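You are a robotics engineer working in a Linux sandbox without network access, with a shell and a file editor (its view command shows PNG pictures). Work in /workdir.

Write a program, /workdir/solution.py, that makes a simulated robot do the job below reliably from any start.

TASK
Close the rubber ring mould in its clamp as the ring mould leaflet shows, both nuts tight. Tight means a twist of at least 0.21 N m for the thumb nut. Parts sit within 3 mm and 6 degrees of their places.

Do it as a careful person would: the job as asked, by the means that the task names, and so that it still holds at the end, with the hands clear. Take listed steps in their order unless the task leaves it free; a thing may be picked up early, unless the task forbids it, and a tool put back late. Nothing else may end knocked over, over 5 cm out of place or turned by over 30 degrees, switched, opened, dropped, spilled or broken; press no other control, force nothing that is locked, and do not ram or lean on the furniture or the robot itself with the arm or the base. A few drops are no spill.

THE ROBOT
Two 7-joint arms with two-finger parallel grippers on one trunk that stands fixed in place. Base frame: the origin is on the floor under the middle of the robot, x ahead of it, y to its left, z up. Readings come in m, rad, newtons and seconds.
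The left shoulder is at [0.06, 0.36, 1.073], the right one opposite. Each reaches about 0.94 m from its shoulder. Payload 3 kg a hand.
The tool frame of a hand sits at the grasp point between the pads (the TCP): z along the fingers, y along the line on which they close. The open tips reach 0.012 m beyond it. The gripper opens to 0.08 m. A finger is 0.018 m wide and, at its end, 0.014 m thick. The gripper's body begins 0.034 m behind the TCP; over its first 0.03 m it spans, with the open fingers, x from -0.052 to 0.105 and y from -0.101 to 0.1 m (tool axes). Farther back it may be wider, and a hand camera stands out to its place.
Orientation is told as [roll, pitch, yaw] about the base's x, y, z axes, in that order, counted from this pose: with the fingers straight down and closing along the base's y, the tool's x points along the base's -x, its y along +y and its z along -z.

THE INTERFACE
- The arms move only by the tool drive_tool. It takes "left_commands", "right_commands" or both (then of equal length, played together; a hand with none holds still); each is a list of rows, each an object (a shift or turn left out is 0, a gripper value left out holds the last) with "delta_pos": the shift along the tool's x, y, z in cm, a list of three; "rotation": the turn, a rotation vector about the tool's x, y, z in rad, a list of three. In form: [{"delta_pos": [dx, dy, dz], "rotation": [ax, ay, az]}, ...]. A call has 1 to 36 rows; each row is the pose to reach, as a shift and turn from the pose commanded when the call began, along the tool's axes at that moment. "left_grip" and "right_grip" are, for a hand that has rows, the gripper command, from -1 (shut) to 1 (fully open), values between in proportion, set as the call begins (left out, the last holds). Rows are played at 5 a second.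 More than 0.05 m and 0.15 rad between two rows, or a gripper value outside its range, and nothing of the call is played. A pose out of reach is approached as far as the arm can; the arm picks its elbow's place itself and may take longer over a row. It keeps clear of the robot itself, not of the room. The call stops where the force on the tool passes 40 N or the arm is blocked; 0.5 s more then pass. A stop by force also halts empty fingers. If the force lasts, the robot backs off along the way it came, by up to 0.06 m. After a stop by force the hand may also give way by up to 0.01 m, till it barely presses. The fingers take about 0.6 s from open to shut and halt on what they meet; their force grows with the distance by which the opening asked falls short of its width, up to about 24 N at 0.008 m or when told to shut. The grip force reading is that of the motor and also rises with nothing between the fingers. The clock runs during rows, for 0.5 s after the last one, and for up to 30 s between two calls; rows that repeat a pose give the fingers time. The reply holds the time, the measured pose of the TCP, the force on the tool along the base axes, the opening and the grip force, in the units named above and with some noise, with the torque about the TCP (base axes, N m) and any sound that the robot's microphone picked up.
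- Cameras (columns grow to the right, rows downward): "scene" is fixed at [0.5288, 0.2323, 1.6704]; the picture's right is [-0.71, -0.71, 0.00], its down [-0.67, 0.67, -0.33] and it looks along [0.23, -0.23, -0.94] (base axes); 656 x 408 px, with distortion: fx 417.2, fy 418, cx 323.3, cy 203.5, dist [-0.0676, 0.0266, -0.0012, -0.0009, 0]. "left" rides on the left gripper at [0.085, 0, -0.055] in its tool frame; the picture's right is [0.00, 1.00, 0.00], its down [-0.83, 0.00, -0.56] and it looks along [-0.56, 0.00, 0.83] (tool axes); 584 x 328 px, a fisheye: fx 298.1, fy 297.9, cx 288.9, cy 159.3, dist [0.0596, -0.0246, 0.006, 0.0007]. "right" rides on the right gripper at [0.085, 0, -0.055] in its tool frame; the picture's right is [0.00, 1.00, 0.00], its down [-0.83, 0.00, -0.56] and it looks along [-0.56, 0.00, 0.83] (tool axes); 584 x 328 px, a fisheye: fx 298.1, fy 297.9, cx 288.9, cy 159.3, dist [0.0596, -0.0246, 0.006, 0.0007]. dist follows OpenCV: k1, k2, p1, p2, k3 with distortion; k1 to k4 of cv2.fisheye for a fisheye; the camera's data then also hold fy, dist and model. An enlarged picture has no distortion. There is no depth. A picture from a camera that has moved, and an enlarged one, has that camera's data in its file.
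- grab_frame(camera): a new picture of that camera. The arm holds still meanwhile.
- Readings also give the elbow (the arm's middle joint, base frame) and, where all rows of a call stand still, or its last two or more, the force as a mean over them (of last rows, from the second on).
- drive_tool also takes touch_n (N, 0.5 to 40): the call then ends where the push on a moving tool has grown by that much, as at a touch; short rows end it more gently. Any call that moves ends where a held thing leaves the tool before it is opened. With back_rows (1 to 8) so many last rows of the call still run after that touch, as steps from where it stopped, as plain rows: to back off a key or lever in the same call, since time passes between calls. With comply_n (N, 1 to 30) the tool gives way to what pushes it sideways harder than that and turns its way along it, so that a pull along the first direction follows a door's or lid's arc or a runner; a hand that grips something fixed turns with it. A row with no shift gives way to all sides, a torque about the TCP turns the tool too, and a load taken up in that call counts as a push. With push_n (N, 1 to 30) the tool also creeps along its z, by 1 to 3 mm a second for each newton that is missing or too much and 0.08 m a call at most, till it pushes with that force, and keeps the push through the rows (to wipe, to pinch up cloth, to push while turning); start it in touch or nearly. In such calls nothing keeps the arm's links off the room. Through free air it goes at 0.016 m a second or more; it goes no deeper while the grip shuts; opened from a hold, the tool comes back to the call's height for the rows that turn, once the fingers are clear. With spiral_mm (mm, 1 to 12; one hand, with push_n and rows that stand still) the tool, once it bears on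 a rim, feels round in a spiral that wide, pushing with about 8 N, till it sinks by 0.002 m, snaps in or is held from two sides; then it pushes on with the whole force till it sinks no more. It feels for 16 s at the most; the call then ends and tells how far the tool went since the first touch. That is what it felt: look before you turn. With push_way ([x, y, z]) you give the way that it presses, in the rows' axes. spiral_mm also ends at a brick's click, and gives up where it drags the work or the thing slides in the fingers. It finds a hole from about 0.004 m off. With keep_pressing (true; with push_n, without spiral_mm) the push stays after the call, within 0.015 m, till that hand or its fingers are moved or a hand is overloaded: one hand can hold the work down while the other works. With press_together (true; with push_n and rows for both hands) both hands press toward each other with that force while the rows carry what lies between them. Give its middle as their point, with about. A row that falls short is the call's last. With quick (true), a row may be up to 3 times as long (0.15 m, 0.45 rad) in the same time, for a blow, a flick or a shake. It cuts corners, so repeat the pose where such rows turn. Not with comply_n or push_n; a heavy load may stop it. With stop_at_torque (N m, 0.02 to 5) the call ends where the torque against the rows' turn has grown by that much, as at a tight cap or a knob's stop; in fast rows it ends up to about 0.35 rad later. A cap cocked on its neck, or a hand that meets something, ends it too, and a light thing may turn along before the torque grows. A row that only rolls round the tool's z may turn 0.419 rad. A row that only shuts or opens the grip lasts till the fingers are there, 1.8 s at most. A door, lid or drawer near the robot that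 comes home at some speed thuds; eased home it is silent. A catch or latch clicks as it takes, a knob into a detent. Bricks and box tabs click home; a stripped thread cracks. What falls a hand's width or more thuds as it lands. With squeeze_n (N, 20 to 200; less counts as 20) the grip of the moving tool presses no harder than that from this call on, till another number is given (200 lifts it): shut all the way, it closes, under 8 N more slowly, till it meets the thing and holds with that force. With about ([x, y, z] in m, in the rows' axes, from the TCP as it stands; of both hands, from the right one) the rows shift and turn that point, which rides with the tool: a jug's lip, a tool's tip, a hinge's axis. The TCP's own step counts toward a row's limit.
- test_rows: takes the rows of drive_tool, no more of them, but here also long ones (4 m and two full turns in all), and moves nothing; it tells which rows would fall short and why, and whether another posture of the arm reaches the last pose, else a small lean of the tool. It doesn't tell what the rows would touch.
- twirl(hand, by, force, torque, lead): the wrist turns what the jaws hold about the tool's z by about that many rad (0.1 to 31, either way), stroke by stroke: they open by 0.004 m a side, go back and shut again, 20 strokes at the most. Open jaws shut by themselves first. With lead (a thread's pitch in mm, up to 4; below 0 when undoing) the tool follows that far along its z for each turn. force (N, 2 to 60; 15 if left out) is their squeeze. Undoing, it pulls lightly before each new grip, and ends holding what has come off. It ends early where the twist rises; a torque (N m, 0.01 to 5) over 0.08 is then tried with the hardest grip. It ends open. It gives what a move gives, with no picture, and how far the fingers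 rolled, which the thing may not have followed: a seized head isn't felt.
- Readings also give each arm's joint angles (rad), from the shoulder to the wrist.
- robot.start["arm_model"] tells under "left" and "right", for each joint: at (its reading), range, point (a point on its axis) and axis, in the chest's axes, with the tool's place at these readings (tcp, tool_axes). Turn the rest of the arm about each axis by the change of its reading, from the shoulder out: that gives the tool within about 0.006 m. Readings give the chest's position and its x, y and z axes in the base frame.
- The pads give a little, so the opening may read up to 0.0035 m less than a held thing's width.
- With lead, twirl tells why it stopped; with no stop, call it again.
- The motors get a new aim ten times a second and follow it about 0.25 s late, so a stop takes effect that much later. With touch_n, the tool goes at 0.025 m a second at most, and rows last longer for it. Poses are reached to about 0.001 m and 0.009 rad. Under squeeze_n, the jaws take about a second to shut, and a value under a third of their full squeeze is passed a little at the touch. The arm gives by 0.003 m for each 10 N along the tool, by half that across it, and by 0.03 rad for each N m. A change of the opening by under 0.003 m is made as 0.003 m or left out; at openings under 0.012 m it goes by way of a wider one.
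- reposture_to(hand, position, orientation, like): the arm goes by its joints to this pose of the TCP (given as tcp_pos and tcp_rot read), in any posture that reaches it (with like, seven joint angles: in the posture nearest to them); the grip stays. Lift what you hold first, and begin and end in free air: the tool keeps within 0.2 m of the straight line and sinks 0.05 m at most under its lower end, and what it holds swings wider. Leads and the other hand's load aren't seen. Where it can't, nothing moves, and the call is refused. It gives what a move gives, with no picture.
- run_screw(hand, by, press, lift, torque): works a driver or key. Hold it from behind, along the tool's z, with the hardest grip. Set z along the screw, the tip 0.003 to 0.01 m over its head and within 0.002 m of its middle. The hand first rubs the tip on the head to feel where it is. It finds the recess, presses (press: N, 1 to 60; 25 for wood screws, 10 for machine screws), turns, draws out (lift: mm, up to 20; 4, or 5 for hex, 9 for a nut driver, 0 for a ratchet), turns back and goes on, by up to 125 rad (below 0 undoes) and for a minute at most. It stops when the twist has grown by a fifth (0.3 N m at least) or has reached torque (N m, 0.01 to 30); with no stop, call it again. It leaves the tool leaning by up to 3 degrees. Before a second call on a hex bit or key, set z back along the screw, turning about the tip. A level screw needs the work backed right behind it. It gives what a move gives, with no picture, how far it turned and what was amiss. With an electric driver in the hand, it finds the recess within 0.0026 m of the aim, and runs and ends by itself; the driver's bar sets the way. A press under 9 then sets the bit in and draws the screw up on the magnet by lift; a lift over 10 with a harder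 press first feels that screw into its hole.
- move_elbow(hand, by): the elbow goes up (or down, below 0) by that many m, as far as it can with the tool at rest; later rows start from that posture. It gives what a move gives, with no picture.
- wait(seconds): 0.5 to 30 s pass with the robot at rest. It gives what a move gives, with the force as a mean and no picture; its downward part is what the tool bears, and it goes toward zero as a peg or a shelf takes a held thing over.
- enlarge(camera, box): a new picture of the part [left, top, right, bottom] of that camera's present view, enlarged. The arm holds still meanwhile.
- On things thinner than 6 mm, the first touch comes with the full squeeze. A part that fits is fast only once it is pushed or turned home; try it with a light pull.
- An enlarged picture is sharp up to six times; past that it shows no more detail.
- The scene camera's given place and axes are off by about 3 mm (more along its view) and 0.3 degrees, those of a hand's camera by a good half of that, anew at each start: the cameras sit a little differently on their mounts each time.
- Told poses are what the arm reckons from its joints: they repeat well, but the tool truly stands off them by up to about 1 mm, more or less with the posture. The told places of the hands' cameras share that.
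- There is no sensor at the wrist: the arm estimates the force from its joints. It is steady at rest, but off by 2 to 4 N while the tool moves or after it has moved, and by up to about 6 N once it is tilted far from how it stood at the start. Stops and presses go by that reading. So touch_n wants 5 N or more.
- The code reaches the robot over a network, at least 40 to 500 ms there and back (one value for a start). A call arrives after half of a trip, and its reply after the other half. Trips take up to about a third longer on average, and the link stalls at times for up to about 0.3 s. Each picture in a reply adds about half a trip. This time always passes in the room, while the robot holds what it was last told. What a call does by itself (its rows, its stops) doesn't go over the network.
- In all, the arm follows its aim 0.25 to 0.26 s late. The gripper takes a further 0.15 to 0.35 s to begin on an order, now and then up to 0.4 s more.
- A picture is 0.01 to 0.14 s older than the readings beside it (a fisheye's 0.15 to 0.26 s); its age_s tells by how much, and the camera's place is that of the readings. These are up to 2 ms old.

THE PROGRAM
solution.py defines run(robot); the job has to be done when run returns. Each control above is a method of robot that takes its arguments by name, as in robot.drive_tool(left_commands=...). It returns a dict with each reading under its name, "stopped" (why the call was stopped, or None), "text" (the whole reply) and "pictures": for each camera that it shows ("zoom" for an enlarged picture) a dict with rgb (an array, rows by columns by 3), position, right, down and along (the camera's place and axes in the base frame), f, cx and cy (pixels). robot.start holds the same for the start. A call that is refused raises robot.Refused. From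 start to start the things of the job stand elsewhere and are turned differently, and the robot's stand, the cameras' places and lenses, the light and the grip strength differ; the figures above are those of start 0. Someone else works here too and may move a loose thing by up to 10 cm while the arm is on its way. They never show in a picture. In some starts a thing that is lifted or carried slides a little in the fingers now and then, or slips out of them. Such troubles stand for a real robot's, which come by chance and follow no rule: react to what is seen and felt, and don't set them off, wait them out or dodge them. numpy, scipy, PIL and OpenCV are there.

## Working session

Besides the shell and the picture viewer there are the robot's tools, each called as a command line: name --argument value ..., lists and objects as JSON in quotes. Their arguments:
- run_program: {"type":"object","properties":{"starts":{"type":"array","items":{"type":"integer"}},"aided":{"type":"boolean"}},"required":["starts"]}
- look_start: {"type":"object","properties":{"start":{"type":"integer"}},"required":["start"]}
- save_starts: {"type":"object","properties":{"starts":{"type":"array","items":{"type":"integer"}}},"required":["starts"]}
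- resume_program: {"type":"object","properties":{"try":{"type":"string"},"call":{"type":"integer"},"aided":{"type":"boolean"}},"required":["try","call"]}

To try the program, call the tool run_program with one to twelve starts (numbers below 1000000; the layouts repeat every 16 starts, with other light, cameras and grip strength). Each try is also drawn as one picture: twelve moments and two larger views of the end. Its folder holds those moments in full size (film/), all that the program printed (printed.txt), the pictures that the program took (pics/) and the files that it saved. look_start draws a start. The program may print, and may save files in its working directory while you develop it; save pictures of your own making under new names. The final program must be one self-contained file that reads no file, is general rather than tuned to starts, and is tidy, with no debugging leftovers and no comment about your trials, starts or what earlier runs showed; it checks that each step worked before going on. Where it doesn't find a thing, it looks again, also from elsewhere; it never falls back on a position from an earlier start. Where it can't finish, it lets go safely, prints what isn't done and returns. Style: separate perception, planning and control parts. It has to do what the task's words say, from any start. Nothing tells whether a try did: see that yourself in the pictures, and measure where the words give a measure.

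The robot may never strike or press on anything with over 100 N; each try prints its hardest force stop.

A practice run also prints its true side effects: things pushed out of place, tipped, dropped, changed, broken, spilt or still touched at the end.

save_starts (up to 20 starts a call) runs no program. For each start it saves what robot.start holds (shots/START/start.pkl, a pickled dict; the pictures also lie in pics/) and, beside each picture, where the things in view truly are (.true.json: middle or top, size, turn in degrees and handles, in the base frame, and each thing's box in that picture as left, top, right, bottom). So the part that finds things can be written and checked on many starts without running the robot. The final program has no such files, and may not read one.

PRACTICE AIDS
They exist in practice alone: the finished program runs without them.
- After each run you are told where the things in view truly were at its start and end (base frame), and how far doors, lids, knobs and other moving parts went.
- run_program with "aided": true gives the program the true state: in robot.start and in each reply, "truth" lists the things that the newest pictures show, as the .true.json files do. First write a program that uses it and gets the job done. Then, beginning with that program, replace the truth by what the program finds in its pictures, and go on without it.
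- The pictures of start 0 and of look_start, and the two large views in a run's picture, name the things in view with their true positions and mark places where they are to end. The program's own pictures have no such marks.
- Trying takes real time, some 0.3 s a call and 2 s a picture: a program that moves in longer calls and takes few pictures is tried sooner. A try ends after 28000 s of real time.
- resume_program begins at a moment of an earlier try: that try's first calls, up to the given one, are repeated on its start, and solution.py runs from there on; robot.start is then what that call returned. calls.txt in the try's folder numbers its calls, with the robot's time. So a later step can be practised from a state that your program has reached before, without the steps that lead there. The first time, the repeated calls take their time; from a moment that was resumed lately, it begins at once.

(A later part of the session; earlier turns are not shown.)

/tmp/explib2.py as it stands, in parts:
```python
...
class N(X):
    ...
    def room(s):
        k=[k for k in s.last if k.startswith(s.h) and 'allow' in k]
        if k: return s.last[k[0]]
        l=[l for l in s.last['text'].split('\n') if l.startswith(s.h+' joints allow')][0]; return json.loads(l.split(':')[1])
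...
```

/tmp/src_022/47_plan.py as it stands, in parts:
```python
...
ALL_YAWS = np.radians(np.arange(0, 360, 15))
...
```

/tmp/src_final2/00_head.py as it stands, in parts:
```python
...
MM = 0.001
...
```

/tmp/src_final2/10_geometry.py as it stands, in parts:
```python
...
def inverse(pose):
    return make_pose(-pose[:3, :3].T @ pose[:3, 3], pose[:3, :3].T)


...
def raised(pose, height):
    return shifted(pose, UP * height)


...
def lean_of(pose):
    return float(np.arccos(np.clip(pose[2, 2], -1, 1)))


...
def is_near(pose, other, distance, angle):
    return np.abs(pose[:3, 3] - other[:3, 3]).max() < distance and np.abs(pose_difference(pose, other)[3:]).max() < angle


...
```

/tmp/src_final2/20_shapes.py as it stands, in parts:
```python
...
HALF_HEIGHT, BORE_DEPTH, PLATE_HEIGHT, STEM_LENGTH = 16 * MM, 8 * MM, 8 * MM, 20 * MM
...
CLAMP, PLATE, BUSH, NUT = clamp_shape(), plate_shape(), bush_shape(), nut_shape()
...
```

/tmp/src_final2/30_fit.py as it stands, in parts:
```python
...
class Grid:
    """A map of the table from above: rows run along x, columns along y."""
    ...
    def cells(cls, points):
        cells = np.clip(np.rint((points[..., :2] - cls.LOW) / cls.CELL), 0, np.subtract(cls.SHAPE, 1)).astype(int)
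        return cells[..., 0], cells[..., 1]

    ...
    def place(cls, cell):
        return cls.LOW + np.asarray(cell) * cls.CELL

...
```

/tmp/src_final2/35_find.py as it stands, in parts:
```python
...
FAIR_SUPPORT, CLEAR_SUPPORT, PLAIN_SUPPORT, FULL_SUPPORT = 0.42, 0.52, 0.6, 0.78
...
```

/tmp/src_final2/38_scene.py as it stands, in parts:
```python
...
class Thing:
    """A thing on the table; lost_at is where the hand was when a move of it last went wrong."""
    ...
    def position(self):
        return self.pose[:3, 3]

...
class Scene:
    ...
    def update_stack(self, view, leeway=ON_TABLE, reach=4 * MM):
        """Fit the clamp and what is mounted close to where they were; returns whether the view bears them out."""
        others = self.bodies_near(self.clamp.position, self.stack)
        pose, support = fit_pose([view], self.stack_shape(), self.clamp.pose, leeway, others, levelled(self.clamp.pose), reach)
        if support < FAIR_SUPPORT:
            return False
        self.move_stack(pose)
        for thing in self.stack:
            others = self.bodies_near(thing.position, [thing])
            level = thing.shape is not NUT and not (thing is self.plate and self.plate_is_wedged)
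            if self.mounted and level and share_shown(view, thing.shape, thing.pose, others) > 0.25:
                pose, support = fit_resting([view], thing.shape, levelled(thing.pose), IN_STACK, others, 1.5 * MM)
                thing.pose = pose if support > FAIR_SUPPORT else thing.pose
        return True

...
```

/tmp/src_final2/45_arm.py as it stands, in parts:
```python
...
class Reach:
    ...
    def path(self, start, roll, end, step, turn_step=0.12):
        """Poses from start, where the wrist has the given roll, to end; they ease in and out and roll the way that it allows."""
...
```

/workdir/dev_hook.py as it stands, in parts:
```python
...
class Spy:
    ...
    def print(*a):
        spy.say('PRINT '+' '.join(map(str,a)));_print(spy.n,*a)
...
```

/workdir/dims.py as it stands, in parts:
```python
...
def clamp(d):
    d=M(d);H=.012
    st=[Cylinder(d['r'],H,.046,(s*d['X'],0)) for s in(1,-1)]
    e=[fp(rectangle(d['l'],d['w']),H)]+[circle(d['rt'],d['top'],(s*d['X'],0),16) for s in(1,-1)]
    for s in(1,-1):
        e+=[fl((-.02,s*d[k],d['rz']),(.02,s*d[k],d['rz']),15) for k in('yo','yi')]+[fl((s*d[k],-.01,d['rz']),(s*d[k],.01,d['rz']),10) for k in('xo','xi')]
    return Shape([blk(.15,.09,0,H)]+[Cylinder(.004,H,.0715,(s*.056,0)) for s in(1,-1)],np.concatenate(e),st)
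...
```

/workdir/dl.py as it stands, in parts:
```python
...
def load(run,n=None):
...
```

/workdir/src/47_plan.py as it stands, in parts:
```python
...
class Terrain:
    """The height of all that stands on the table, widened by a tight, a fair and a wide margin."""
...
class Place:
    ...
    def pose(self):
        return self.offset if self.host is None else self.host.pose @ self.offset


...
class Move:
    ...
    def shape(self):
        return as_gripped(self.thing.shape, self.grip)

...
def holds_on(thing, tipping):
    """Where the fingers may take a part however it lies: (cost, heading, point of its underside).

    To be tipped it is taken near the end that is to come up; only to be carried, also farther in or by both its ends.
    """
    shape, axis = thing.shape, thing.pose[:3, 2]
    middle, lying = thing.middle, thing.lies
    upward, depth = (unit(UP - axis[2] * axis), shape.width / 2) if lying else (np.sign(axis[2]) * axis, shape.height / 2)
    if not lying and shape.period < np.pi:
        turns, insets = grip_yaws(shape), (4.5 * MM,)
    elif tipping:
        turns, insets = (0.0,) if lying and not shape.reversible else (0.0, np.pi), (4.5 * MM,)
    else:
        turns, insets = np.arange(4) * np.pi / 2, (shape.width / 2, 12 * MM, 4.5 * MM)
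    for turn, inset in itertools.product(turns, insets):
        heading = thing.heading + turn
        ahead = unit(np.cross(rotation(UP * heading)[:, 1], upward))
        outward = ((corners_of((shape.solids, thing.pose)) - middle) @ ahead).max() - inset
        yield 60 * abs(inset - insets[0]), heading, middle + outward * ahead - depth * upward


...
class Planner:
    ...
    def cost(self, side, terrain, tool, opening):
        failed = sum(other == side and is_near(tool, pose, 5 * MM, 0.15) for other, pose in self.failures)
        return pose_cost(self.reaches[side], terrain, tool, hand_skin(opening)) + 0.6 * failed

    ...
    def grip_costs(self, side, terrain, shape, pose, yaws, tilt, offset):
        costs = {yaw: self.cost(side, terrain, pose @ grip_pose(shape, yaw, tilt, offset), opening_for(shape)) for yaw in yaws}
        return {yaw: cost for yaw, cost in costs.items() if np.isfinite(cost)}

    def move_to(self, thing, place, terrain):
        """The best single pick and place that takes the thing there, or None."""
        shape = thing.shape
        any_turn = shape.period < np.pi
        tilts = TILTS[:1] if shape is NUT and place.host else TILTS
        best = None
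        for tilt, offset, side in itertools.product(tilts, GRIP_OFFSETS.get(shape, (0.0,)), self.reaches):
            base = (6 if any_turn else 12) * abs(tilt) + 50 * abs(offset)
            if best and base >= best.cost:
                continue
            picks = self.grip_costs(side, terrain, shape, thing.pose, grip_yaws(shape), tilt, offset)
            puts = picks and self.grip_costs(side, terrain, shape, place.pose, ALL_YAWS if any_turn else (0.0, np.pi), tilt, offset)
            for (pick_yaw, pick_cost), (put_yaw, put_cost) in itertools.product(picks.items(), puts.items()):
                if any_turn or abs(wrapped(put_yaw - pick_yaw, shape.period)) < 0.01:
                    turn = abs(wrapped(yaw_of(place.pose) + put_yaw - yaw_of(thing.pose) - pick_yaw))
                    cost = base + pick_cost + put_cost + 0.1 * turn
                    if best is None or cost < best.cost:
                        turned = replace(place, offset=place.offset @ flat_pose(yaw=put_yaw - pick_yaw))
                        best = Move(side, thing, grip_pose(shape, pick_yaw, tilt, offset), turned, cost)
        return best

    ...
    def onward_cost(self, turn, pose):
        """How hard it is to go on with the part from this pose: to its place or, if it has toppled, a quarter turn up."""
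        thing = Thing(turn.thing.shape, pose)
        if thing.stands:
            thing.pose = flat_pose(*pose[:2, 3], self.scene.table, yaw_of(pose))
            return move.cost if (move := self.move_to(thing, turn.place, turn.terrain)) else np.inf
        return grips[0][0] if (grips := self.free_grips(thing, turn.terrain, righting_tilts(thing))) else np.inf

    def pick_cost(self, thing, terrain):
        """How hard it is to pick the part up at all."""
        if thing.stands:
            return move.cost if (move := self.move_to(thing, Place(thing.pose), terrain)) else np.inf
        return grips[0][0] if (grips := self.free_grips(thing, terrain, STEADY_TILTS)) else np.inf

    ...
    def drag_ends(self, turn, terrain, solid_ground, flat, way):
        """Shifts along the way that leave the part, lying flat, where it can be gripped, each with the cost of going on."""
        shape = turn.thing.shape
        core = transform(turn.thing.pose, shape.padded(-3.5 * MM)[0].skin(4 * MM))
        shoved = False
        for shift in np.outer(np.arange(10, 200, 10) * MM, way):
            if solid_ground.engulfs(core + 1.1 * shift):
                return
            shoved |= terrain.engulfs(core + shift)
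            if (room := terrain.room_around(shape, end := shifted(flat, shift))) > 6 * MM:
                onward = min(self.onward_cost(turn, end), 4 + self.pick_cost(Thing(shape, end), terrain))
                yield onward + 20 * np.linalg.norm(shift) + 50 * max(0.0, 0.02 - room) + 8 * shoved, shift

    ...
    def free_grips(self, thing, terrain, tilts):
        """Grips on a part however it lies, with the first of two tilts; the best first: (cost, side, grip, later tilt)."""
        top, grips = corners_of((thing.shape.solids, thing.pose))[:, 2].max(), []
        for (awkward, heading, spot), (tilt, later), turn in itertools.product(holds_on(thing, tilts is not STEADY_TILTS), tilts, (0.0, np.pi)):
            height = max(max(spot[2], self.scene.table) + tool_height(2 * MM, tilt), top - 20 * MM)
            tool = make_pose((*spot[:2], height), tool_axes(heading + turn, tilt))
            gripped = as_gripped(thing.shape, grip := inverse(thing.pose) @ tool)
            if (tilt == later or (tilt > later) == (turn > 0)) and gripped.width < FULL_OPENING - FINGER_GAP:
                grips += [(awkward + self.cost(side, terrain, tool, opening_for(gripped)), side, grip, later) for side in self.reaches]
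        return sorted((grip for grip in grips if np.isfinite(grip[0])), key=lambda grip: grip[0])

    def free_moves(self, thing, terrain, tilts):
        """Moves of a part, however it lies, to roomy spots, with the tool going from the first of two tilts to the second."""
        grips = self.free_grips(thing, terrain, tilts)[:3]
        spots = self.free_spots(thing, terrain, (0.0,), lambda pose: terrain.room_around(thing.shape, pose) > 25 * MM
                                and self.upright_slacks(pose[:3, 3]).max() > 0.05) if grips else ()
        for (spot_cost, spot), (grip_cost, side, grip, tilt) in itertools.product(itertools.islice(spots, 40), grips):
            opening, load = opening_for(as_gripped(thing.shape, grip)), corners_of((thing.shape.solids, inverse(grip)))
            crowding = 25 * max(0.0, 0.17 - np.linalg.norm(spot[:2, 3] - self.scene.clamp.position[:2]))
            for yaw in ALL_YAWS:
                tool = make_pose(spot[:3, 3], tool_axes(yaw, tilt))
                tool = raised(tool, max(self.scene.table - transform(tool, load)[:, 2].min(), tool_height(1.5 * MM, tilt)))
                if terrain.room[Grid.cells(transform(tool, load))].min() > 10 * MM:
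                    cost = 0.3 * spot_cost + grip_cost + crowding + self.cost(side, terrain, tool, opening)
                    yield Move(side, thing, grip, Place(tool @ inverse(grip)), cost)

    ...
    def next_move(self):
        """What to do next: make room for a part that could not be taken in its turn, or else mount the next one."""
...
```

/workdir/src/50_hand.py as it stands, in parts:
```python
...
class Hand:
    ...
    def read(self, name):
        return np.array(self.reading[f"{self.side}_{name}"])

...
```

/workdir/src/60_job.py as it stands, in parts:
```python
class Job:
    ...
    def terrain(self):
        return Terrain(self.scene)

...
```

```bash
cd /workdir; grep -n "def is_upright" -A4 src/*.py; grep -n "def lean_of" -A3 src/*.py; grep -n "SUPPORT =" src/*.py; grep -n "IN_STACK\b.*=" src/*.py; W=230 ./lg.sh 071_start92 322 410 | grep -v "n=[0-9]* {[a-z]*_grip: 1.0}"; sed -n 305,320p src/47_plan.py
```

```text
src/10_geometry.py:63:def is_upright(pose):
src/10_geometry.py-64-    return pose[2, 2] > 0.5
src/10_geometry.py-65-
src/10_geometry.py-66-
src/10_geometry.py-67-def heading_of(direction):
src/10_geometry.py:59:def lean_of(pose):
src/10_geometry.py-60-    return float(np.arccos(np.clip(pose[2, 2], -1, 1)))
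src/10_geometry.py-61-
src/10_geometry.py-62-
src/35_find.py:9:FAIR_SUPPORT, CLEAR_SUPPORT, PLAIN_SUPPORT, FULL_SUPPORT = 0.42, 0.52, 0.6, 0.78
src/35_find.py:3:IN_STACK = (1 * MM, 1 * MM, 0.1 * MM, 0.0003, 0.0003, 0.02)
322 975 twirl r n=0 {hand: right, by: 3.52, force: 60.0, torque: 0.45, lead: 1.25} p=[ 691.1 -135.4 809. ] F=[-0.4 -0.3 0.4] Mz=-0.07 w=43.2/0 j3=0.01 j7=-0.91 ez=1.26 | fingers rolled: 1.047 strokes: 2 stopped: the twist at the w
323 977 r n=8 {} p=[ 691.2 -135.2 854.3] F=[ 0.8 -1.1 -0.4] Mz=-0.05 w=43.2/0 j3=0.01 j7=-0.90 ez=1.28 | 
324 978 r n=4 {right_grip: 0.12} p=[ 692.1 -134.5 852.5] F=[-0.9 0.2 -0.2] Mz=-0.12 w=43.2/0 j3=0.05 j7=-1.07 ez=1.28 | 
325 978 fit pressure plate v1 sup=0.89 d=[-0.5 -0.3 -0.2] r=[ 0. -0. -0.3] err=[-0.4 -0.1 -0.3] -0.2
325 978 fit clamp v1 sup=0.94 d=[-0.5 -0.3 -0.2] r=[ 0. -0. -0.3] err=[ 0.3 0.5 -0.1] -0.1
325 978 fit clamp v1 sup=0.99 d=[ 0. 0.1 -0.1] r=[0. 0. 0.] err=[ 0.3 0.6 -0.2] -0.1
325 978 fit pressure plate v1 sup=0.89 d=[-0. -0. -0.] r=[ 0. -0. -0.] err=[-0.4 -0.1 -0.3] -0.2
325 978 fit thumb nut v1 sup=0.91 d=[-0. -0.1 0.1] r=[ 0. -0. 0.] err=[ 0.2 0.3 -0. ] 0.3
325 978 NUT ok=True play=-0.31 [(press, [0.784, 0.792], 0, -89.0), (thumb, [0.792, 0.807], 0, -108.0), (thumb, [0.792, 0.807], 0, -84.0)]
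325 978 carry_out sprue bush right cost=0.0 host=pink tilt=[0.0, 0.0]
326 981 r n=8 {right_grip: -0.4} p=[573. -67.2 818.5] F=[-0.3 -0.8 0.2] Mz=0.08 w=24.2/0 j3=0.06 j7=-0.76 ez=1.31 | 
327 981 fit sprue bush v1 sup=0.90 d=[-0.1 0.4 -0.6] r=[0. 0. 0.] err=[-0. 0.1 -0.5] 0.0
328 982 r n=4 {} p=[573.1 -67. 789.9] F=[-1.3 -0.1 0.1] Mz=0.18 w=24.2/0 j3=0.05 j7=-0.74 ez=1.29 | 
329 984 r n=7 {touch_n: 7.0} p=[572.9 -66.8 772.7] F=[0.4 0.4 0.4] Mz=0.07 w=24.2/0 j3=0.05 j7=-0.75 ez=1.28 | 
330 985 r n=1 {right_grip: -1.0} p=[572.8 -66.7 772.8] F=[0.3 0.3 0.6] Mz=0.05 w=14.9/31 j3=0.05 j7=-0.75 ez=1.28 | 
330 985 line_up 
331 987 r n=4 {} p=[572.7 -66.5 787.4] F=[ 0.1 -0.6 -0.8] Mz=0.14 w=14.9/31 j3=0.06 j7=-0.75 ez=1.29 | 
332 989 r n=12 {} p=[694.1 -87.3 847.1] F=[-0.1 -1. 0. ] Mz=-0.07 w=0.0/23 j3=0.04 j7=-0.90 ez=1.26 | stopped in row 8 (right hand): the held thing left the tool; the commanded pose is now the measured one
332 989 PRINT Set back: the part slipped out of the fingers.
334 995 reposture_to r n=0 {hand: right, position: [0.38, -0.5002, 1.073], orientation: [0.0, 0.0, 0.0], like: [-0.41, -0.5, 0.0, 2.5, 0.0, 1.1, -0.41]} p=[ 379.9 -500.4 1072.6] F=[-0.5 -0.8 -0.1] Mz=0.11 w=79.7/0 j3=0.11 j7=-0.47
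343 1010 survey -> []
346 1022 fit pressure plate v1 sup=1.00 d=[-0.6 -0.2 0.3] r=[-0. 0. -0.] err=[-1.3 -1. 0.5] -0.2
346 1022 fit clamp v1 sup=0.96 d=[-0. -0. -0.2] r=[ 0. -0. -0.] err=[ 0.1 -0.1 0.1] -0.0
346 1022 fit clamp v1 sup=0.99 d=[ 0.1 -0. -0.1] r=[ 0. 0. -0.] err=[ 0.2 -0.1 -0. ] -0.0
346 1022 fit pressure plate v1 sup=0.99 d=[-0.3 -0. 0.1] r=[ 0. -0. -0.] err=[-0.9 -0.8 0.1] -0.2
346 1022 fit sprue bush v1 sup=0.04 d=[-0.1 0. -2.7] r=[-0. -0. 0.] err=[31.8 10.8 31.4] 0.0
346 1022 fit sprue bush v1 sup=0.04 d=[0. 0. 1.7] r=[-0. 0. -0.] err=[31.9 10.8 38.3] 0.0
346 1022 fit sprue bush v1 sup=0.04 d=[-0. 0. -0.7] r=[-0. -0. 0.] err=[31.9 10.8 38.4] 0.0
346 1022 fit sprue bush v1 sup=0.05 d=[ 0.1 -0. 2.1] r=[ 0. 0. -0.] err=[32. 10.8 43.7] 0.0
346 1022 fit sprue bush v1 sup=0.07 d=[-0. 0.3 0.9] r=[-0. -0. 0.] err=[31.9 11.1 45. ] 0.0
346 1022 fit sprue bush v1 sup=0.08 d=[-0.2 0.3 -1.4] r=[-0. -0. 0.] err=[31.7 11.1 45.2] 0.0
346 1022 fit sprue bush v1 sup=0.09 d=[-0. 0.1 2. ] r=[-0. -0. 0.] err=[31.9 10.9 51.1] 0.0
346 1022 fit sprue bush v1 sup=0.10 d=[-0.1 0.3 -0.3] r=[-0. -0. 0.] err=[31.8 11.1 51.2] 0.0
346 1022 fit sprue bush v1 sup=0.11 d=[-0.3 0.4 -2.7] r=[-0. -0. 0.] err=[31.6 11.2 51.3] 0.0
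346 1022 fit sprue bush v1 sup=0.00 d=[ -3.9 -10.2 -12.9] r=[-19.9 20.4 -0. ] err=[33.8 6.3 16.4] 0.0
346 1022 INPLACE sprue bush False mounted=False [(-2.7, 0, 0.04), (4.2, 0, 0.04), (-15.6, 29, 0.0)]
356 1041 ASTRAY sprue bush v5 spot=[647.5 -89.7] True mid=[642.3 -89.7 754.5] lean=38 roll=-5 err=[ 0.3 0.3 -0.5] 0.0 [([0.642, -0.09, 0.755], 38)]
356 1041 fit sprue bush v5 sup=0.72 d=[ 0. -0. 0.] r=[-0. 0. 0.] err=[ 0.3 0.3 -0.5] 0.0
356 1041 carry_out sprue bush right cost=3.1 host=None tilt=[0.5, 0.5]
357 1049 r n=10 {right_grip: -0.4} p=[629.9 -89.4 805.7] F=[ 0.2 -0.7 0.6] Mz=0.10 w=23.5/0 j3=0.56 j7=-1.35 ez=1.27 | 
358 1049 fit sprue bush v1 sup=0.89 d=[-0.5 -0.1 -0.6] r=[ 0. 0. -0.] err=[-0.2 0.2 -1.1] 0.0
359 1050 r n=4 {} p=[629.2 -90.2 777.3] F=[0.2 0.2 0.4] Mz=-0.07 w=23.5/0 j3=0.52 j7=-1.29 ez=1.25 | 
360 1052 r n=7 {touch_n: 7.0} p=[628.3 -90.7 759.5] F=[0.6 0.4 0.1] Mz=0.13 w=23.5/0 j3=0.51 j7=-1.26 ez=1.24 | 
361 1053 r n=1 {right_grip: -1.0} p=[628.2 -90.7 760. ] F=[0.3 0.5 0.9] Mz=0.12 w=3.6/31 j3=0.51 j7=-1.26 ez=1.24 | 
361 1053 PRINT Set back: the fingers did not close on the sprue bush.
362 1054 r n=1 {right_grip: -0.71} p=[628.2 -90.7 760. ] F=[ 0.4 0.6 -0.1] Mz=0.11 w=11.8/0 j3=0.51 j7=-1.26 ez=1.24 | 
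363 1057 r n=10 {} p=[628. -90.3 843.9] F=[ 0.7 -0.6 -1. ] Mz=-0.14 w=11.8/0 j3=0.59 j7=-1.44 ez=1.29 | 
365 1065 reposture_to r n=0 {hand: right, position: [0.38, -0.5002, 1.073], orientation: [0.0, 0.0, 0.0], like: [-0.41, -0.5, 0.0, 2.5, 0.0, 1.1, -0.41]} p=[ 380.4 -500.6 1073.1] F=[-0.4 0.1 -0.5] Mz=0.13 w=79.9/0 j3=0.11 j7=-0.48
374 1080 survey -> []
377 1093 fit pressure plate v1 sup=0.94 d=[-0.4 -0.2 0.2] r=[-0. 0. 0.] err=[-1.3 -0.9 0.7] -0.2
377 1093 fit clamp v1 sup=0.94 d=[-0. 0.1 -0.1] r=[-0. 0. -0.] err=[0.2 0. 0.2] -0.0
377 1093 fit clamp v1 sup=0.99 d=[ 0. -0. -0.1] r=[0. 0. 0.] err=[0.2 0. 0.2] -0.0
377 1093 fit pressure plate v1 sup=0.94 d=[-0. 0.1 -0. ] r=[-0. -0. -0.] err=[-1. -0.6 0.4] -0.2
377 1093 fit sprue bush v1 sup=0.00 d=[0. 0. 0.] r=[0. 0. 0.] err=[31.8 12.9 34.3] 0.0
377 1093 fit sprue bush v1 sup=0.04 d=[ 0. -0. 1.6] r=[ 0. 0. -0.] err=[31.9 12.9 38.4] 0.0
377 1093 fit sprue bush v1 sup=0.04 d=[-0. -0. -0.8] r=[ 0. -0. 0.] err=[31.8 12.9 38.5] 0.0
377 1093 fit sprue bush v1 sup=0.02 d=[-0.1 0. -2.2] r=[-0. -0. 0.] err=[31.8 13. 39.7] 0.0
377 1093 fit sprue bush v1 sup=0.07 d=[-0. 0.1 1. ] r=[ 0. 0. -0.] err=[31.8 13. 45.3] 0.0
377 1093 fit sprue bush v1 sup=0.07 d=[-0.1 0. -1.4] r=[ 0. 0. -0.] err=[31.8 13. 45.4] 0.0
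377 1093 fit sprue bush v1 sup=0.11 d=[-0. 0.1 2.1] r=[ 0. 0. -0.] err=[31.8 13. 51.4] 0.0
377 1093 fit sprue bush v1 sup=0.10 d=[-0. 0. -0.4] r=[-0. -0. 0.] err=[31.8 13. 51.4] 0.0
377 1093 fit sprue bush v1 sup=0.10 d=[-0.1 0. -2.9] r=[-0. -0. 0.] err=[31.8 13. 51.5] 0.0
377 1093 fit sprue bush v1 sup=0.16 d=[-12.9 -5.4 16.7] r=[ 5.3 -14.7 -0.1] err=[14.7 6.1 67.4] 0.0
377 1093 INPLACE sprue bush False mounted=False [(0.0, 0, 0.0), (4.1, 0, 0.04), (33.7, 16, 0.16)]
387 1111 ASTRAY sprue bush v5 spot=[648.3 -94.1] True mid=[642.1 -92.5 754.5] lean=37 roll=-11 err=[ 0.1 -0.5 -0.5] 0.0 [([0.642, -0.092, 0.755], 38)]
387 1111 fit sprue bush v5 sup=0.81 d=[ 0. 0. -0.] r=[-0. -0. -0.] err=[ 0.2 -0.5 -0.5] 0.0
387 1111 carry_out sprue bush left cost=3.4 host=None tilt=[0.65, 0.65]
389 1126 reposture_to r n=0 {hand: right, position: [0.38, -0.5002, 1.073], orientation: [0.0, 0.0, 0.0], like: [-0.41, -0.5, 0.0, 2.5, 0.0, 1.1, -0.41]} p=[ 380.2 -500. 1072.6] F=[-0.9 0.1 -1. ] Mz=0.15 w=79.9/0 j3=0.11 j7=-0.47 
390 1133 l n=32 {left_grip: -0.4} p=[631.6 -89.1 806.1] F=[0. 1.4 0.6] Mz=0.08 w=24.0/0 j3=0.16 j7=-1.34 ez=1.23 | 
391 1133 fit sprue bush v1 sup=0.80 d=[-0. 0.1 -0.4] r=[ 0. 0. -0.] err=[ 0.1 -0.3 -0.9] 0.0
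392 1135 l n=4 {} p=[628.9 -89.3 777.5] F=[-0.9 1.1 1.6] Mz=0.02 w=24.0/0 j3=0.14 j7=-1.30 ez=1.21 | 
393 1137 l n=7 {touch_n: 7.0} p=[629.2 -90.3 760.4] F=[0.9 1.6 0.6] Mz=-0.05 w=24.0/0 j3=0.13 j7=-1.28 ez=1.20 | 
394 1138 l n=1 {left_grip: -1.0} p=[628.5 -90.7 761.9] F=[-0.5 1. 4.2] Mz=0.00 w=0.0/23 j3=0.13 j7=-1.27 ez=1.20 | 
394 1138 PRINT Set back: the fingers did not close on the sprue bush.
395 1140 l n=1 {left_grip: -0.8} p=[628.3 -90.7 762. ] F=[ 1.9 1.2 -0.1] Mz=0.03 w=7.9/0 j3=0.13 j7=-1.27 ez=1.20 | 
396 1142 l n=10 {} p=[629.1 -90.5 842.8] F=[-1.1 1.9 1. ] Mz=0.01 w=7.9/0 j3=0.19 j7=-1.43 ez=1.25 | 
406 1164 survey -> []
409 1177 fit pressure plate v1 sup=1.00 d=[-0.3 -0.4 0. ] r=[-0. 0. 0.1] err=[-1.1 -1.1 0.6] -0.2
409 1177 fit clamp v1 sup=0.94 d=[ 0.1 -0.1 -0.4] r=[0. 0. 0.] err=[ 0.5 -0.1 -0.1] -0.0
409 1177 fit clamp v1 sup=0.98 d=[ 0. 0. -0.1] r=[0. 0. 0.] err=[ 0.5 -0.1 -0.1] -0.0
409 1177 fit pressure plate v1 sup=0.99 d=[-0.1 -0.2 0.1] r=[-0. -0. 0.] err=[-0.8 -0.9 0.2] -0.2
409 1177 fit sprue bush v1 sup=0.00 d=[0. 0. 0.] r=[0. 0. 0.] err=[32.2 18.8 34.1] 0.0
409 1177 fit sprue bush v1 sup=0.04 d=[ 0.1 -0. 1.6] r=[ 0. 0. -0.] err=[32.2 18.8 38.2] 0.0
409 1177 fit sprue bush v1 sup=0.04 d=[ 0. -0. -0.8] r=[ 0. -0. 0.] err=[32.2 18.8 38.3] 0.0
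409 1177 fit sprue bush v1 sup=0.04 d=[ 0.2 -0.2 1.6] r=[-0. 0. -0.] err=[32.4 18.6 43.2] 0.0
409 1177 fit sprue bush v1 sup=0.08 d=[-0.1 0.3 0.7] r=[-0. -0. 0.] err=[32.1 19.1 44.8] 0.0
409 1177 fit sprue bush v1 sup=0.08 d=[-0.1 0.3 -1.7] r=[-0. -0. 0.] err=[32. 19.1 44.9] 0.0
409 1177 fit sprue bush v1 sup=0.12 d=[-0.1 0.2 1.6] r=[-0. -0. 0.] err=[32.1 19. 50.7] 0.0
409 1177 fit sprue bush v1 sup=0.12 d=[-0.1 0.2 -0.9] r=[-0. -0. 0.] err=[32.1 19. 50.7] 0.0
409 1177 fit sprue bush v1 sup=0.12 d=[-0.2 0.2 -3.3] r=[-0. -0. 0.] err=[32. 19. 50.8] 0.0
409 1177 fit sprue bush v1 sup=0.14 d=[-18.5 -8.4 17.7] r=[ 0. -5.3 -0. ] err=[12. 10.6 68.3] 0.0
409 1177 INPLACE sprue bush False mounted=False [(0.0, 0, 0.0), (4.1, 0, 0.04), (34.3, 5, 0.14)]
        if thing.stands:
            return move.cost if (move := self.move_to(thing, Place(thing.pose), terrain)) else np.inf
        return grips[0][0] if (grips := self.free_grips(thing, terrain, STEADY_TILTS)) else np.inf

    def free_spots(self, thing, terrain, turns, wanted):
        """Wanted poses on bare table, the nearest and roomiest first and no two alike, with their costs."""
        spots = []
        for shift in itertools.product(np.arange(-0.3, 0.301, 0.015), repeat=2):
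            position = np.append(thing.position[:2] + shift, self.scene.table)
            if terrain.room[Grid.cells(position)] > thing.shape.width / 2 + 12 * MM:
                for turn in turns:
                    pose = flat_pose(*position, yaw_of(thing.pose) + turn)
                    room = terrain.room_around(thing.shape, pose)
                    if room > 12 * MM:
                        spots.append((15 * np.hypot(*shift) + 0.5 * abs(turn) + 50 * max(0.0, 0.03 - room), turn, pose))
        given = []
```

```bash
cd /workdir; cp -r src /tmp/src_071; python - <<'E'
import re
p='src/47_plan.py';s=open(p).read()
def rep(a,b):
    global s
    assert s.count(a)==1,a
    s=s.replace(a,b)
rep('''    if not lying and shape.period < np.pi:
        turns, insets''','''    if shape is BUSH and thing.stands:
        depth -= STEM_LENGTH
    if not lying and shape.period < np.pi:
        turns, insets''')
rep('''        yield 60 * abs(inset - insets[0]), heading, middle + outward * ahead - depth * upward
''','''        spot = middle + outward * ahead - depth * upward
        if shape is not BUSH or (spot - middle) @ axis > -2 * MM:
            yield 60 * abs(inset - insets[0]), heading, spot
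''')
rep('''    To be tipped it is taken near the end that is to come up; only to be carried, also farther in or by both its ends.
''','''    To be tipped it is taken near the end that is to come up; only to be carried, also farther in or by both its ends.
    The bush is never taken by its stem.
''')
rep('''                grips += [(awkward + self.cost(''','''                awkward += 3 * (thing.stands and gripped is not thing.shape)
                grips += [(awkward + self.cost(''')
rep('''        best = None
        for tilt, offset, side''','''        best, let_go_at = None, raised(place.pose, place.push_fit / 3)
        for tilt, offset, side''')
rep("self.grip_costs(side, terrain, shape, place.pose, ALL_YAWS","self.grip_costs(side, terrain, shape, let_go_at, ALL_YAWS")
rep('''        shoved = False
''','''        shoved, grippable = False, np.isfinite(self.pick_cost(turn.thing, terrain)) and lean_of(turn.thing.pose) < 0.05
''')
rep('''                onward = min(self.onward_cost(turn, end), 4 + self.pick_cost(Thing(shape, end), terrain))
''','''                onward = min(self.onward_cost(turn, end), np.inf if grippable else 4 + self.pick_cost(Thing(shape, end), terrain))
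''')
rep('''            crowding = 25 * max(0.0, 0.17 - np.linalg.norm(spot[:2, 3] - self.scene.clamp.position[:2]))
''','''            crowding = 25 * max(0.0, 0.17 - np.linalg.norm(spot[:2, 3] - self.scene.clamp.position[:2]))
            crowding += 40 * max(0.0, 0.08 - terrain.room[Grid.cells(spot[:3, 3])]) * thing.shape.is_round
''')
open(p,'w').write(s)
E
cat > /tmp/u2.py <<'E'
import sys; sys.path.insert(0,'/workdir')
exec(open('/workdir/dl.py').read())
for run,n in(('071_start153',349),('071_start153',361),('071_start153',378),('071_start153',407),('071_start92',356),('071_start92',387)):
    sc,pl,_=load(run,n);t=time.time()
    m=pl.next_move()
    T=Terrain(sc,[m.thing])
    print(run,n,type(m).__name__,m.thing.name,m.side,round(m.cost,2),[(x[:3,3]*1e3,round(np.pi-lean_of(x),2)) for x in m.tools],getattr(m,'place',None) and (m.place.host and 'HOST', round(np.degrees(lean_of(m.place.pose))),m.shape.width,T.room[Grid.cells(m.place.pose[:3,3])]),round(time.time()-t,1))
# drift of hidden parts
import os
for run in sorted(glob.glob('/workdir/runs/0[67]*_start*')):
    run=run.split('/')[-1]
    try: sc,pl,_=load(run)
    except Exception as e: continue
    if sc.plate in sc.mounted: print(run,[((inverse(sc.clamp.pose)@t.pose)[:3,3]*1e3).round(1) for t in(sc.yellow,sc.pink,sc.plate)])
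E
python /tmp/u2.py
```

```text
071_start153 349 Move sprue bush left 0.0 [(array([587.57, 124.89, 774.15]), 0.0), (array([709.77,  61.25, 805.44]), 0.0)] ('HOST', 0, 0.016, np.float32(0.0)) 0.0
071_start153 361 Move sprue bush right 1.57 [(array([541.71, 124.51, 758.31]), 0.51), (array([574.74, 156.25, 757.7 ]), 0.87)] (None, 101, 0.016, np.float32(0.09)) 0.5
071_start153 378 Move sprue bush right 1.71 [(array([554.19, 117.93, 758.31]), 0.51), (array([563.17, 138.62, 770.7 ]), 1.06)] (None, 0, 0.016, np.float32(0.102000006)) 0.4
071_start153 407 Move sprue bush left 1.68 [(array([486.34, 228.97, 758.31]), 0.51), (array([549.84, 198.97, 757.7 ]), 0.87)] (None, 101, 0.016, np.float32(0.066)) 0.5
071_start92 356 Move sprue bush left 4.35 [(array([641.52, -89.92, 774.55]), 0.2), (array([ 601.94, -120.39,  775.41]), 0.2)] (None, 38, 0.016, np.float32(0.052)) 1.3
071_start92 387 Move sprue bush right 4.35 [(array([641.19, -92.6 , 774.63]), 0.2), (array([ 602.05, -120.28,  775.49]), 0.2)] (None, 37, 0.016, np.float32(0.054)) 1.3
071_start153 [array([ 1.1,  4.9, 11.2]), array([ 2.4,  1.5, 27.2]), array([-0.4,  0. , 44.4])]
071_start156 [array([-0.5,  0.5, 12.1]), array([-0.3,  0.7, 28.1]), array([-0.3,  0.1, 43.8])]
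071_start157 [array([ 0.3,  0.5, 12.5]), array([ 0.4,  0.6, 28.5]), array([-0.3,  0.3, 43.9])]
071_start158 [array([ 0.5,  0.7, 12.1]), array([ 0.8,  0.8, 28.2]), array([-0.4,  0.2, 43.8])]
071_start163 [array([ 1.1,  0.5, 12.8]), array([ 1.5,  0.4, 29.1]), array([ 0.1,  0.3, 44.7])]
071_start164 [array([ 0.7, -0.2, 12.2]), array([ 0.7, -0.3, 28.1]), array([-0.8, -0.3, 43.8])]
071_start167 [array([-0.7,  0.7, 11.8]), array([-0.7,  0.7, 27.8]), array([-0. ,  0.7, 43.7])]
071_start92 [array([-0.3,  0.5, 12.4]), array([-0.1,  0.6, 28.4]), array([-0. , -0.7, 44.8])]
```

```bash
cd /workdir; cat /tmp/ang.py; for s in 157 92 153 156 158 163 164 167; do python /tmp/ang.py 071_start$s; done; grep -n "twirl" runs/071_start157/log.txt | tail -3 | cut -c1-420; grep -i "force" runs/071_start158/log.txt | grep -v twirl | cut -c1-300 | head
```

```text
import re,sys,ast
for r in sys.argv[1:]:
    L=open(f'/workdir/runs/{r}/log.txt').read().split('\n'); prev=None; out=[]; act=[]
    for l in L:
        if ' twirl ' in l:
            t=re.search(r"'torque': ([\d.]+)",l).group(1); act.append('T'+t+('R' if 'rose' in l else ''))
        elif re.match(r'\s*\d+\s+\d+ wring',l): pend='W'
        elif 'drive_tool' in l and re.search(r'w=2[6-9]\.\d',l) and prev is not None and len(act)<8: act.append(re.search(r'w=2([6-9]\.\d)',l).group(1))
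        m=re.search(r'NUT ok=(\w+) play=(\S+) (\[.*\])',l)
        if m:
            T=ast.literal_eval(m.group(3)); p=[t for t in T if t[0]=='press']; n=[t[3] for t in T if t[0]=='thumb']
            if len(n)==2 and p:
                cur=[a-p[0][3] for a in n]
                if prev is not None and act and not act[0].startswith('T0.08'):
                    d=[int((a-b+30)%360-30) for a,b in zip(prev,cur)]; out.append(f"  {' '.join(act):32s} adv {d} play {m.group(2)}")
                prev=cur; act=[]
    print(r); print('\n'.join(out))
071_start157
  T0.2R                            adv [0, 160] play 0.67
  8.8 9.2 8.5 7.4 7.8 8.5          adv [0, 48] play 0.04
  9.2 8.3 9.2 9.0 7.6 8.3          adv [56, 0] play 0.44
  8.5 8.1 9.2 9.2 7.8 7.4          adv [0, 9] play 0.07
  8.1 8.1 9.2 9.2 7.6 8.1          adv [1, 0] play 0.47
  8.8 9.0 7.6 7.4 9.0 9.2          adv [-1, 7] play -0.14
  8.1 7.6 9.0 9.2 8.5 7.4          adv [5, 0] play 0.43
  T0.45R                           adv [0, 0] play -0.16
  T0.45R                           adv [-14, 0] play -0.17
071_start92
  T0.2R                            adv [163, 1] play -0.41
  7.1 7.4 8.6 9.3 8.6 7.4          adv [44, 0] play -0.16
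  9.0 8.3 7.4 8.8 9.3 8.6          adv [0, 73] play -0.22
  8.8 8.1 7.6 9.0 9.0 7.8          adv [20, 0] play -0.28
  8.3 8.8 7.4 8.3 9.3 8.8          adv [0, 4] play -0.35
  8.3 7.6 9.0 9.0 8.1 7.6          adv [4, -1] play -0.21
  8.8 8.8 9.3 8.3 7.4 8.8          adv [1, 17] play -0.19
  T0.45R                           adv [-1, 0] play -0.22
  T0.45R                           adv [0, 1] play -0.31
071_start153
  T0.2R                            adv [53, 0] play 0.83
  7.8 8.8 9.1 8.2 7.2 8.2          adv [74, 0] play 0.14
  9.1 8.8 7.5 7.5 8.5 9.1          adv [0, 46] play 0.60
  8.2 8.5 7.2 8.2 9.1 8.8          adv [21, 1] play -0.06
  9.1 9.1 8.8 7.2 8.2 9.1          adv [-1, 3] play 0.28
  8.5 8.8 7.2 7.5 8.8 9.1          adv [5, 0] play 0.02
  7.5 7.2 7.2 8.8 9.1 8.2          adv [0, 14] play 0.63
  T0.45R                           adv [0, 0] play 0.04
  T0.45R                           adv [1, 0] play -0.14
071_start156
  T0.2R                            adv [17, 0] play -0.23
  8.1 7.4 8.4 9.2 9.3 8.3          adv [91, 0] play -0.33
  9.3 7.4 9.0 9.3 8.6 7.4          adv [0, 60] play -0.39
  8.3 9.2 7.7 8.1 9.3 9.2          adv [23, 0] play -0.45
  7.4 8.6 7.4 9.0 9.3 8.6          adv [0, 12] play -0.46
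  9.2 9.3 8.4 7.5 9.2 9.3          adv [2, 0] play -0.49
  8.6 9.2 7.5 8.4 9.3 9.0          adv [-1, 2] play -0.41
  T0.45R                           adv [1, 0] play -0.41
  T0.45R                           adv [-1, 0] play -0.44
071_start158
  T0.2R                            adv [41, -1] play 0.46
  8.8 9.0 9.5 8.4 7.7 7.9          adv [53, 0] play 0.18
  8.8 7.3 8.6 9.3 8.8 7.5          adv [-1, 102] play -0.22
  7.7 7.5 8.6 9.5 9.0 7.5          adv [7, 1] play -0.21
  7.3 8.8 9.5 8.6 7.5 8.8          adv [0, 32] play 0.60
  7.5 7.5 8.6 9.3 9.3 7.9          adv [2, 0] play -0.16
  8.8 7.9 9.3 9.3 8.2 7.9          adv [-1, 5] play -0.24
  T0.45                            adv [1, 0] play 0.64
  T0.32R                           adv [-1, -1] play -0.18
  T0.45                            adv [1, 1] play -0.18
  T0.32R                           adv [-1, 0] play -0.19
071_start163
  T0.2R                            adv [191, 0] play 0.23
  9.1 8.9 7.5 7.2 7.2 8.2          adv [60, 0] play 0.78
  7.4 9.1 8.2 7.2 8.6 9.1          adv [0, 21] play 0.20
  8.4 7.2 7.5 8.9 9.1 7.9          adv [17, 1] play 0.83
  7.7 8.1 7.2 8.6 9.1 8.9          adv [0, 21] play -0.41
  7.9 8.1 7.5 8.7 9.1 8.2          adv [0, -1] play 0.90
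  8.9 9.1 8.1 7.2 8.6 9.2          adv [1, 7] play 0.10
  T0.45R                           adv [3, -1] play 0.62
  T0.45R                           adv [0, 1] play 0.95
071_start164
  T0.2R                            adv [63, 0] play 0.54
  8.9 8.9 7.3 8.1 8.5 9.3          adv [38, 0] play 0.41
  7.3 8.5 9.3 8.9 7.7 7.3          adv [0, 43] play 0.68
  9.3 8.5 9.3 8.9 7.3 7.7          adv [16, 0] play 0.11
  7.3 8.9 7.7 8.1 9.3 8.9          adv [0, 17] play 0.50
  7.7 7.3 7.7 8.5 9.3 8.9          adv [20, 0] play 0.28
  8.9 8.9 8.1 7.7 8.9 9.3          adv [0, 5] play 0.56
  T0.45R                           adv [0, 0] play 0.40
  T0.45R                           adv [0, -1] play 0.56
071_start167
  T0.2R                            adv [0, 57] play 0.64
  9.2 9.0 7.5 7.4 8.7 9.3          adv [0, 44] play 0.23
  7.8 8.4 9.3 9.0 7.6 8.2          adv [43, -1] play 0.36
  7.8 7.4 8.6 9.3 8.9 7.4          adv [-1, 7] play 0.28
  8.3 8.6 7.4 8.2 9.2 9.0          adv [6, 0] play 0.38
  7.4 9.2 7.7 8.0 9.0 9.2          adv [0, 17] play 0.35
  8.9 9.3 8.8 7.4 7.8 9.2          adv [14, 0] play 0.39
  T0.45R                           adv [0, 0] play 0.39
  T0.45R                           adv [0, 0] play 0.45
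377:211   810   twirl l n=0 {'hand': 'left', 'by': np.float64(9.83), 'force': 60.0, 'torque': 0.2, 'lead': 1.25} p=[702.9  60.4 809.4] F=[-1.9  3.1 -1.2] Mz=-0.02 w=45.1/0 j3=0.05 j7=-0.17 ez=1.23 | fingers rolled: 2.775 strokes: 4 stopped: the twist at the wrist rose to the torque asked for
506:298   990   twirl l n=0 {'hand': 'left', 'by': np.float64(5.66), 'force': 60.0, 'torque': 0.45, 'lead': 1.25} p=[701.3  61.  808.8] F=[-0.8  2.7 -1. ] Mz=0.08 w=43.2/0 j3=0.56 j7=-1.46 ez=1.21 | fingers rolled: 0.017 strokes: 2 stopped: the twist at the wrist rose to the torque asked for
518:304  1018   twirl l n=0 {'hand': 'left', 'by': 3.52, 'force': 60.0, 'torque': 0.45, 'lead': 1.25} p=[682.3 -50.1 809.2] F=[-1.3  1.9 -0.9] Mz=0.02 w=45.3/0 j3=0.46 j7=-1.00 ez=1.18 | fingers rolled: 1.484 strokes: 3 stopped: the twist at the wrist rose to the torque asked for
125   300   drive_tool r n=17 {'push_n': 22.0} p=[631.  -84.4 783.7] F=[ 0.1 -0.3 -0.5] Mz=0.10 w=48.4/24 j3=0.67 j7=-0.67 ez=1.23 | stopped in row 11 (right hand): the force on the tool passed its limit at 52 N (the readings are from after the stop); the commanded pose is now the measured one
```

```bash
cd /workdir; for f in runs/0[3-7]*_start*/log.txt; do grep -H "passed its limit" $f | sed -E "s/runs\/([^/]*)\/log.txt: *([0-9]+) .*(n=[0-9]+ \{[^}]*\}).*w=([0-9.]+).*limit at ([0-9]+) N.*/\5 \1 \2 \3 w=\4/" | cut -c1-150; done | sort -n | tail -40; python - <<'E'
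p='/workdir/src/38_scene.py';s=open(p).read()
a='''                thing.pose = pose if support > FAIR_SUPPORT else thing.pose
'''
b='''                if support > (FAIR_SUPPORT if is_near(pose, thing.pose, 2 * MM, 0.035) else PLAIN_SUPPORT):
                    thing.pose = pose
'''
assert s.count(a)==1
open(p,'w').write(s.replace(a,b))
E
python resume.py 071_start92 356
```

```text
40 031_start66 131 n=17 {'push_n': 22.0} w=49.9
40 031_start72 13 n=16 {'touch_n': 7.0} w=20.1
40 031_start75 142 n=17 {'push_n': 22.0} w=50.0
40 031_start78 113 n=17 {'push_n': 22.0} w=49.8
40 036_start85 113 n=5 {'push_n': 12.0} w=18.6
40 039_start91 1804 n=5 {'push_n': 14.0, 'spiral_mm': 3} w=14.6
40 039_start91 2520 n=27 {'touch_n': 7.0} w=14.6
40 039_start91 2750 n=5 {'push_n': 14.0, 'spiral_mm': 3} w=14.6
40 039_start91 3145 n=5 {'push_n': 14.0, 'spiral_mm': 3} w=14.6
40 039_start91 3173 n=27 {'touch_n': 7.0} w=14.6
40 039_start91 3244 n=5 {'push_n': 14.0, 'spiral_mm': 3} w=14.6
40 039_start91 3274 n=5 {'push_n': 14.0, 'spiral_mm': 3} w=14.6
40 039_start91 3380 n=5 {'push_n': 12.0} w=14.6
40 039_start91 3544 n=27 {'touch_n': 7.0} w=14.6
40 039_start91 3745 n=10 {'touch_n': 7.0} w=14.8
40 039_start91 3900 n=5 {'push_n': 14.0, 'spiral_mm': 3} w=14.8
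40 039_start91 3918 n=5 {'push_n': 12.0} w=14.8
40 039_start91 4050 n=5 {'push_n': 14.0, 'spiral_mm': 3} w=14.5
40 039_start91 4171 n=5 {'push_n': 12.0} w=14.5
40 039_start91 4467 n=5 {'push_n': 14.0, 'spiral_mm': 3} w=14.6
40 039_start91 4507 n=5 {'push_n': 14.0, 'spiral_mm': 3} w=14.6
40 039_start91 4909 n=10 {'touch_n': 7.0} w=14.6
40 039_start91 810 n=5 {'push_n': 14.0, 'spiral_mm': 3} w=14.8
40 039_start91 956 n=5 {'push_n': 22.0} w=14.6
40 039_start92 473 n=36 {} w=0.5
40 041_start98 166 n=1 {'right_grip': -1.0} w=51.9
40 044_start100 146 n=5 {'push_n': 12.0} w=47.9
40 044_start101 308 n=10 {'touch_n': 7.0} w=14.9
40 044_start102 398 n=17 {'push_n': 30.0} w=0.7
40 044_start102 68 n=20 {} w=63.5
40 045_start124 42 n=15 {'touch_n': 18.0} w=60.0
40 048_start117 140 n=5 {'push_n': 12.0} w=49.8
40 049_start125 80 n=5 {'push_n': 12.0} w=18.5
44 041_start95 155 n=1 {'right_grip': -1.0} w=47.6
51 049_start123 285 n=17 {'push_n': 30.0} w=0.0
52 071_start158 125 n=17 {'push_n': 22.0} w=48.4
230 039_start92 603 n=1 {'right_grip': 0.5} w=52.3
[41, 48, 66, 68, 83, 93, 112, 131, 149, 165, 183, 202, 212, 227, 233, 246, 259, 272, 285, 298, 311, 317, 325, 332, 346, 356, 361, 377, 387, 394, 409, 419, 424, 440, 450, 461, 472, 477, 493, 503, 508, 525, 535, 542, 557, 567, 574, 589, 599, 603, 619, 629, 637, 652, 662, 667, 684, 694, 702, 717, 727]
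```

resume_program --try "071_start92" --call 356 --aided true

```text
start 92: the program ran to its end; ended at 1294 s after 110 calls; force stops 0; side effects: none; picture: runs/072_start92/film.png
truly, at the start (base frame, m): mould clamp middle [0.694, -0.078, 0.776], turned -88.0 degrees; yellow mould half middle [0.547, 0.078, 0.748], turned -173.0 degrees; pink mould half middle [0.542, -0.234, 0.748], turned 172.0 degrees; pressure plate middle [0.818, -0.199, 0.744], turned -97.0 degrees; slim brass core middle [0.617, -0.1, 0.751], turned -31.0 degrees; stout brass core middle [0.575, -0.173, 0.751], turned -58.0 degrees; brass sprue bush middle [0.573, -0.067, 0.757], turned -160.0 degrees; thumb nut middle [0.51, -0.04, 0.747], turned 25.0 degrees; thumb nut middle [0.617, -0.262, 0.747], turned 4.0 degrees; black case middle [0.63, 0.21, 0.749], turned -94.0 degrees; white card box right front ear middle [0.583, 0.292, 0.741], turned to -0.0 degrees (shut 90.0, open 0.0)
truly, at the end (base frame, m): mould clamp middle [0.69, -0.079, 0.776], turned -89.0 degrees; yellow mould half middle [0.691, -0.078, 0.76], turned -89.0 degrees; pink mould half middle [0.691, -0.078, 0.776], turned -89.0 degrees; pressure plate middle [0.691, -0.078, 0.788], turned -89.0 degrees; slim brass core middle [0.691, -0.061, 0.771], turned 44.0 degrees; stout brass core middle [0.692, -0.094, 0.771], turned -85.0 degrees; brass sprue bush middle [0.675, -0.078, 0.789], turned 8.0 degrees; thumb nut middle [0.689, -0.023, 0.799], turned -108.0 degrees; thumb nut middle [0.691, -0.135, 0.799], turned -83.0 degrees; white card box inner wall middle [0.536, 0.4, 0.741], turned to 0.0 degrees (shut 90.0, open 0.0); white card box left front ear middle [0.583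, 0.508, 0.741], turned to -0.0 degrees (shut 90.0, open 0.0); white card box wall top middle [0.56, 0.4, 0.741], turned to -0.0 degrees (shut 90.0, open 0.0); white card box front wall middle [0.585, 0.4, 0.741], turned to -0.0 degrees (shut 90.0, open 0.0); red case middle [0.63, 0.59, 0.749], turned -85.0 degrees; white card box left side middle [0.668, 0.508, 0.741], turned to 0.0 degrees (shut 90.0, open 0.0); white card box right front ear middle [0.583, 0.292, 0.741], turned to -0.0 degrees (shut 90.0, open 0.0)
truly, parts that move: white card box right front ear turns from 90 (shut) to 0 (open) degrees: -0 at the start, -0 to -0 on the way, -0 at the end; white card box inner wall turns from 90 (shut) to 0 (open) degrees: 0 at the start, 0 to 0 on the way, 0 at the end; white card box left front ear turns from 90 (shut) to 0 (open) degrees: -0 at the start, -0 to -0 on the way, -0 at the end; white card box wall top turns from 90 (shut) to 0 (open) degrees: -0 at the start, -0 to -0 on the way, -0 at the end; white card box front wall turns from 90 (shut) to 0 (open) degrees: -0 at the start, -0 to -0 on the way, -0 at the end; white card box left side turns from 90 (shut) to 0 (open) degrees: 0 at the start, 0 to 0 on the way, 0 at the end; white card box right side turns from 90 (shut) to 0 (open) degrees: 0 at the start, 0 to 0 on the way, 0 at the end; white card box right back ear turns from 90 (shut) to 0 (open) degrees: 0 at the start, 0 to 0 on the way, 0 at the end
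370 Set back: the sprue bush is not where it was.
466 The mould is closed and both nuts are tight.
```

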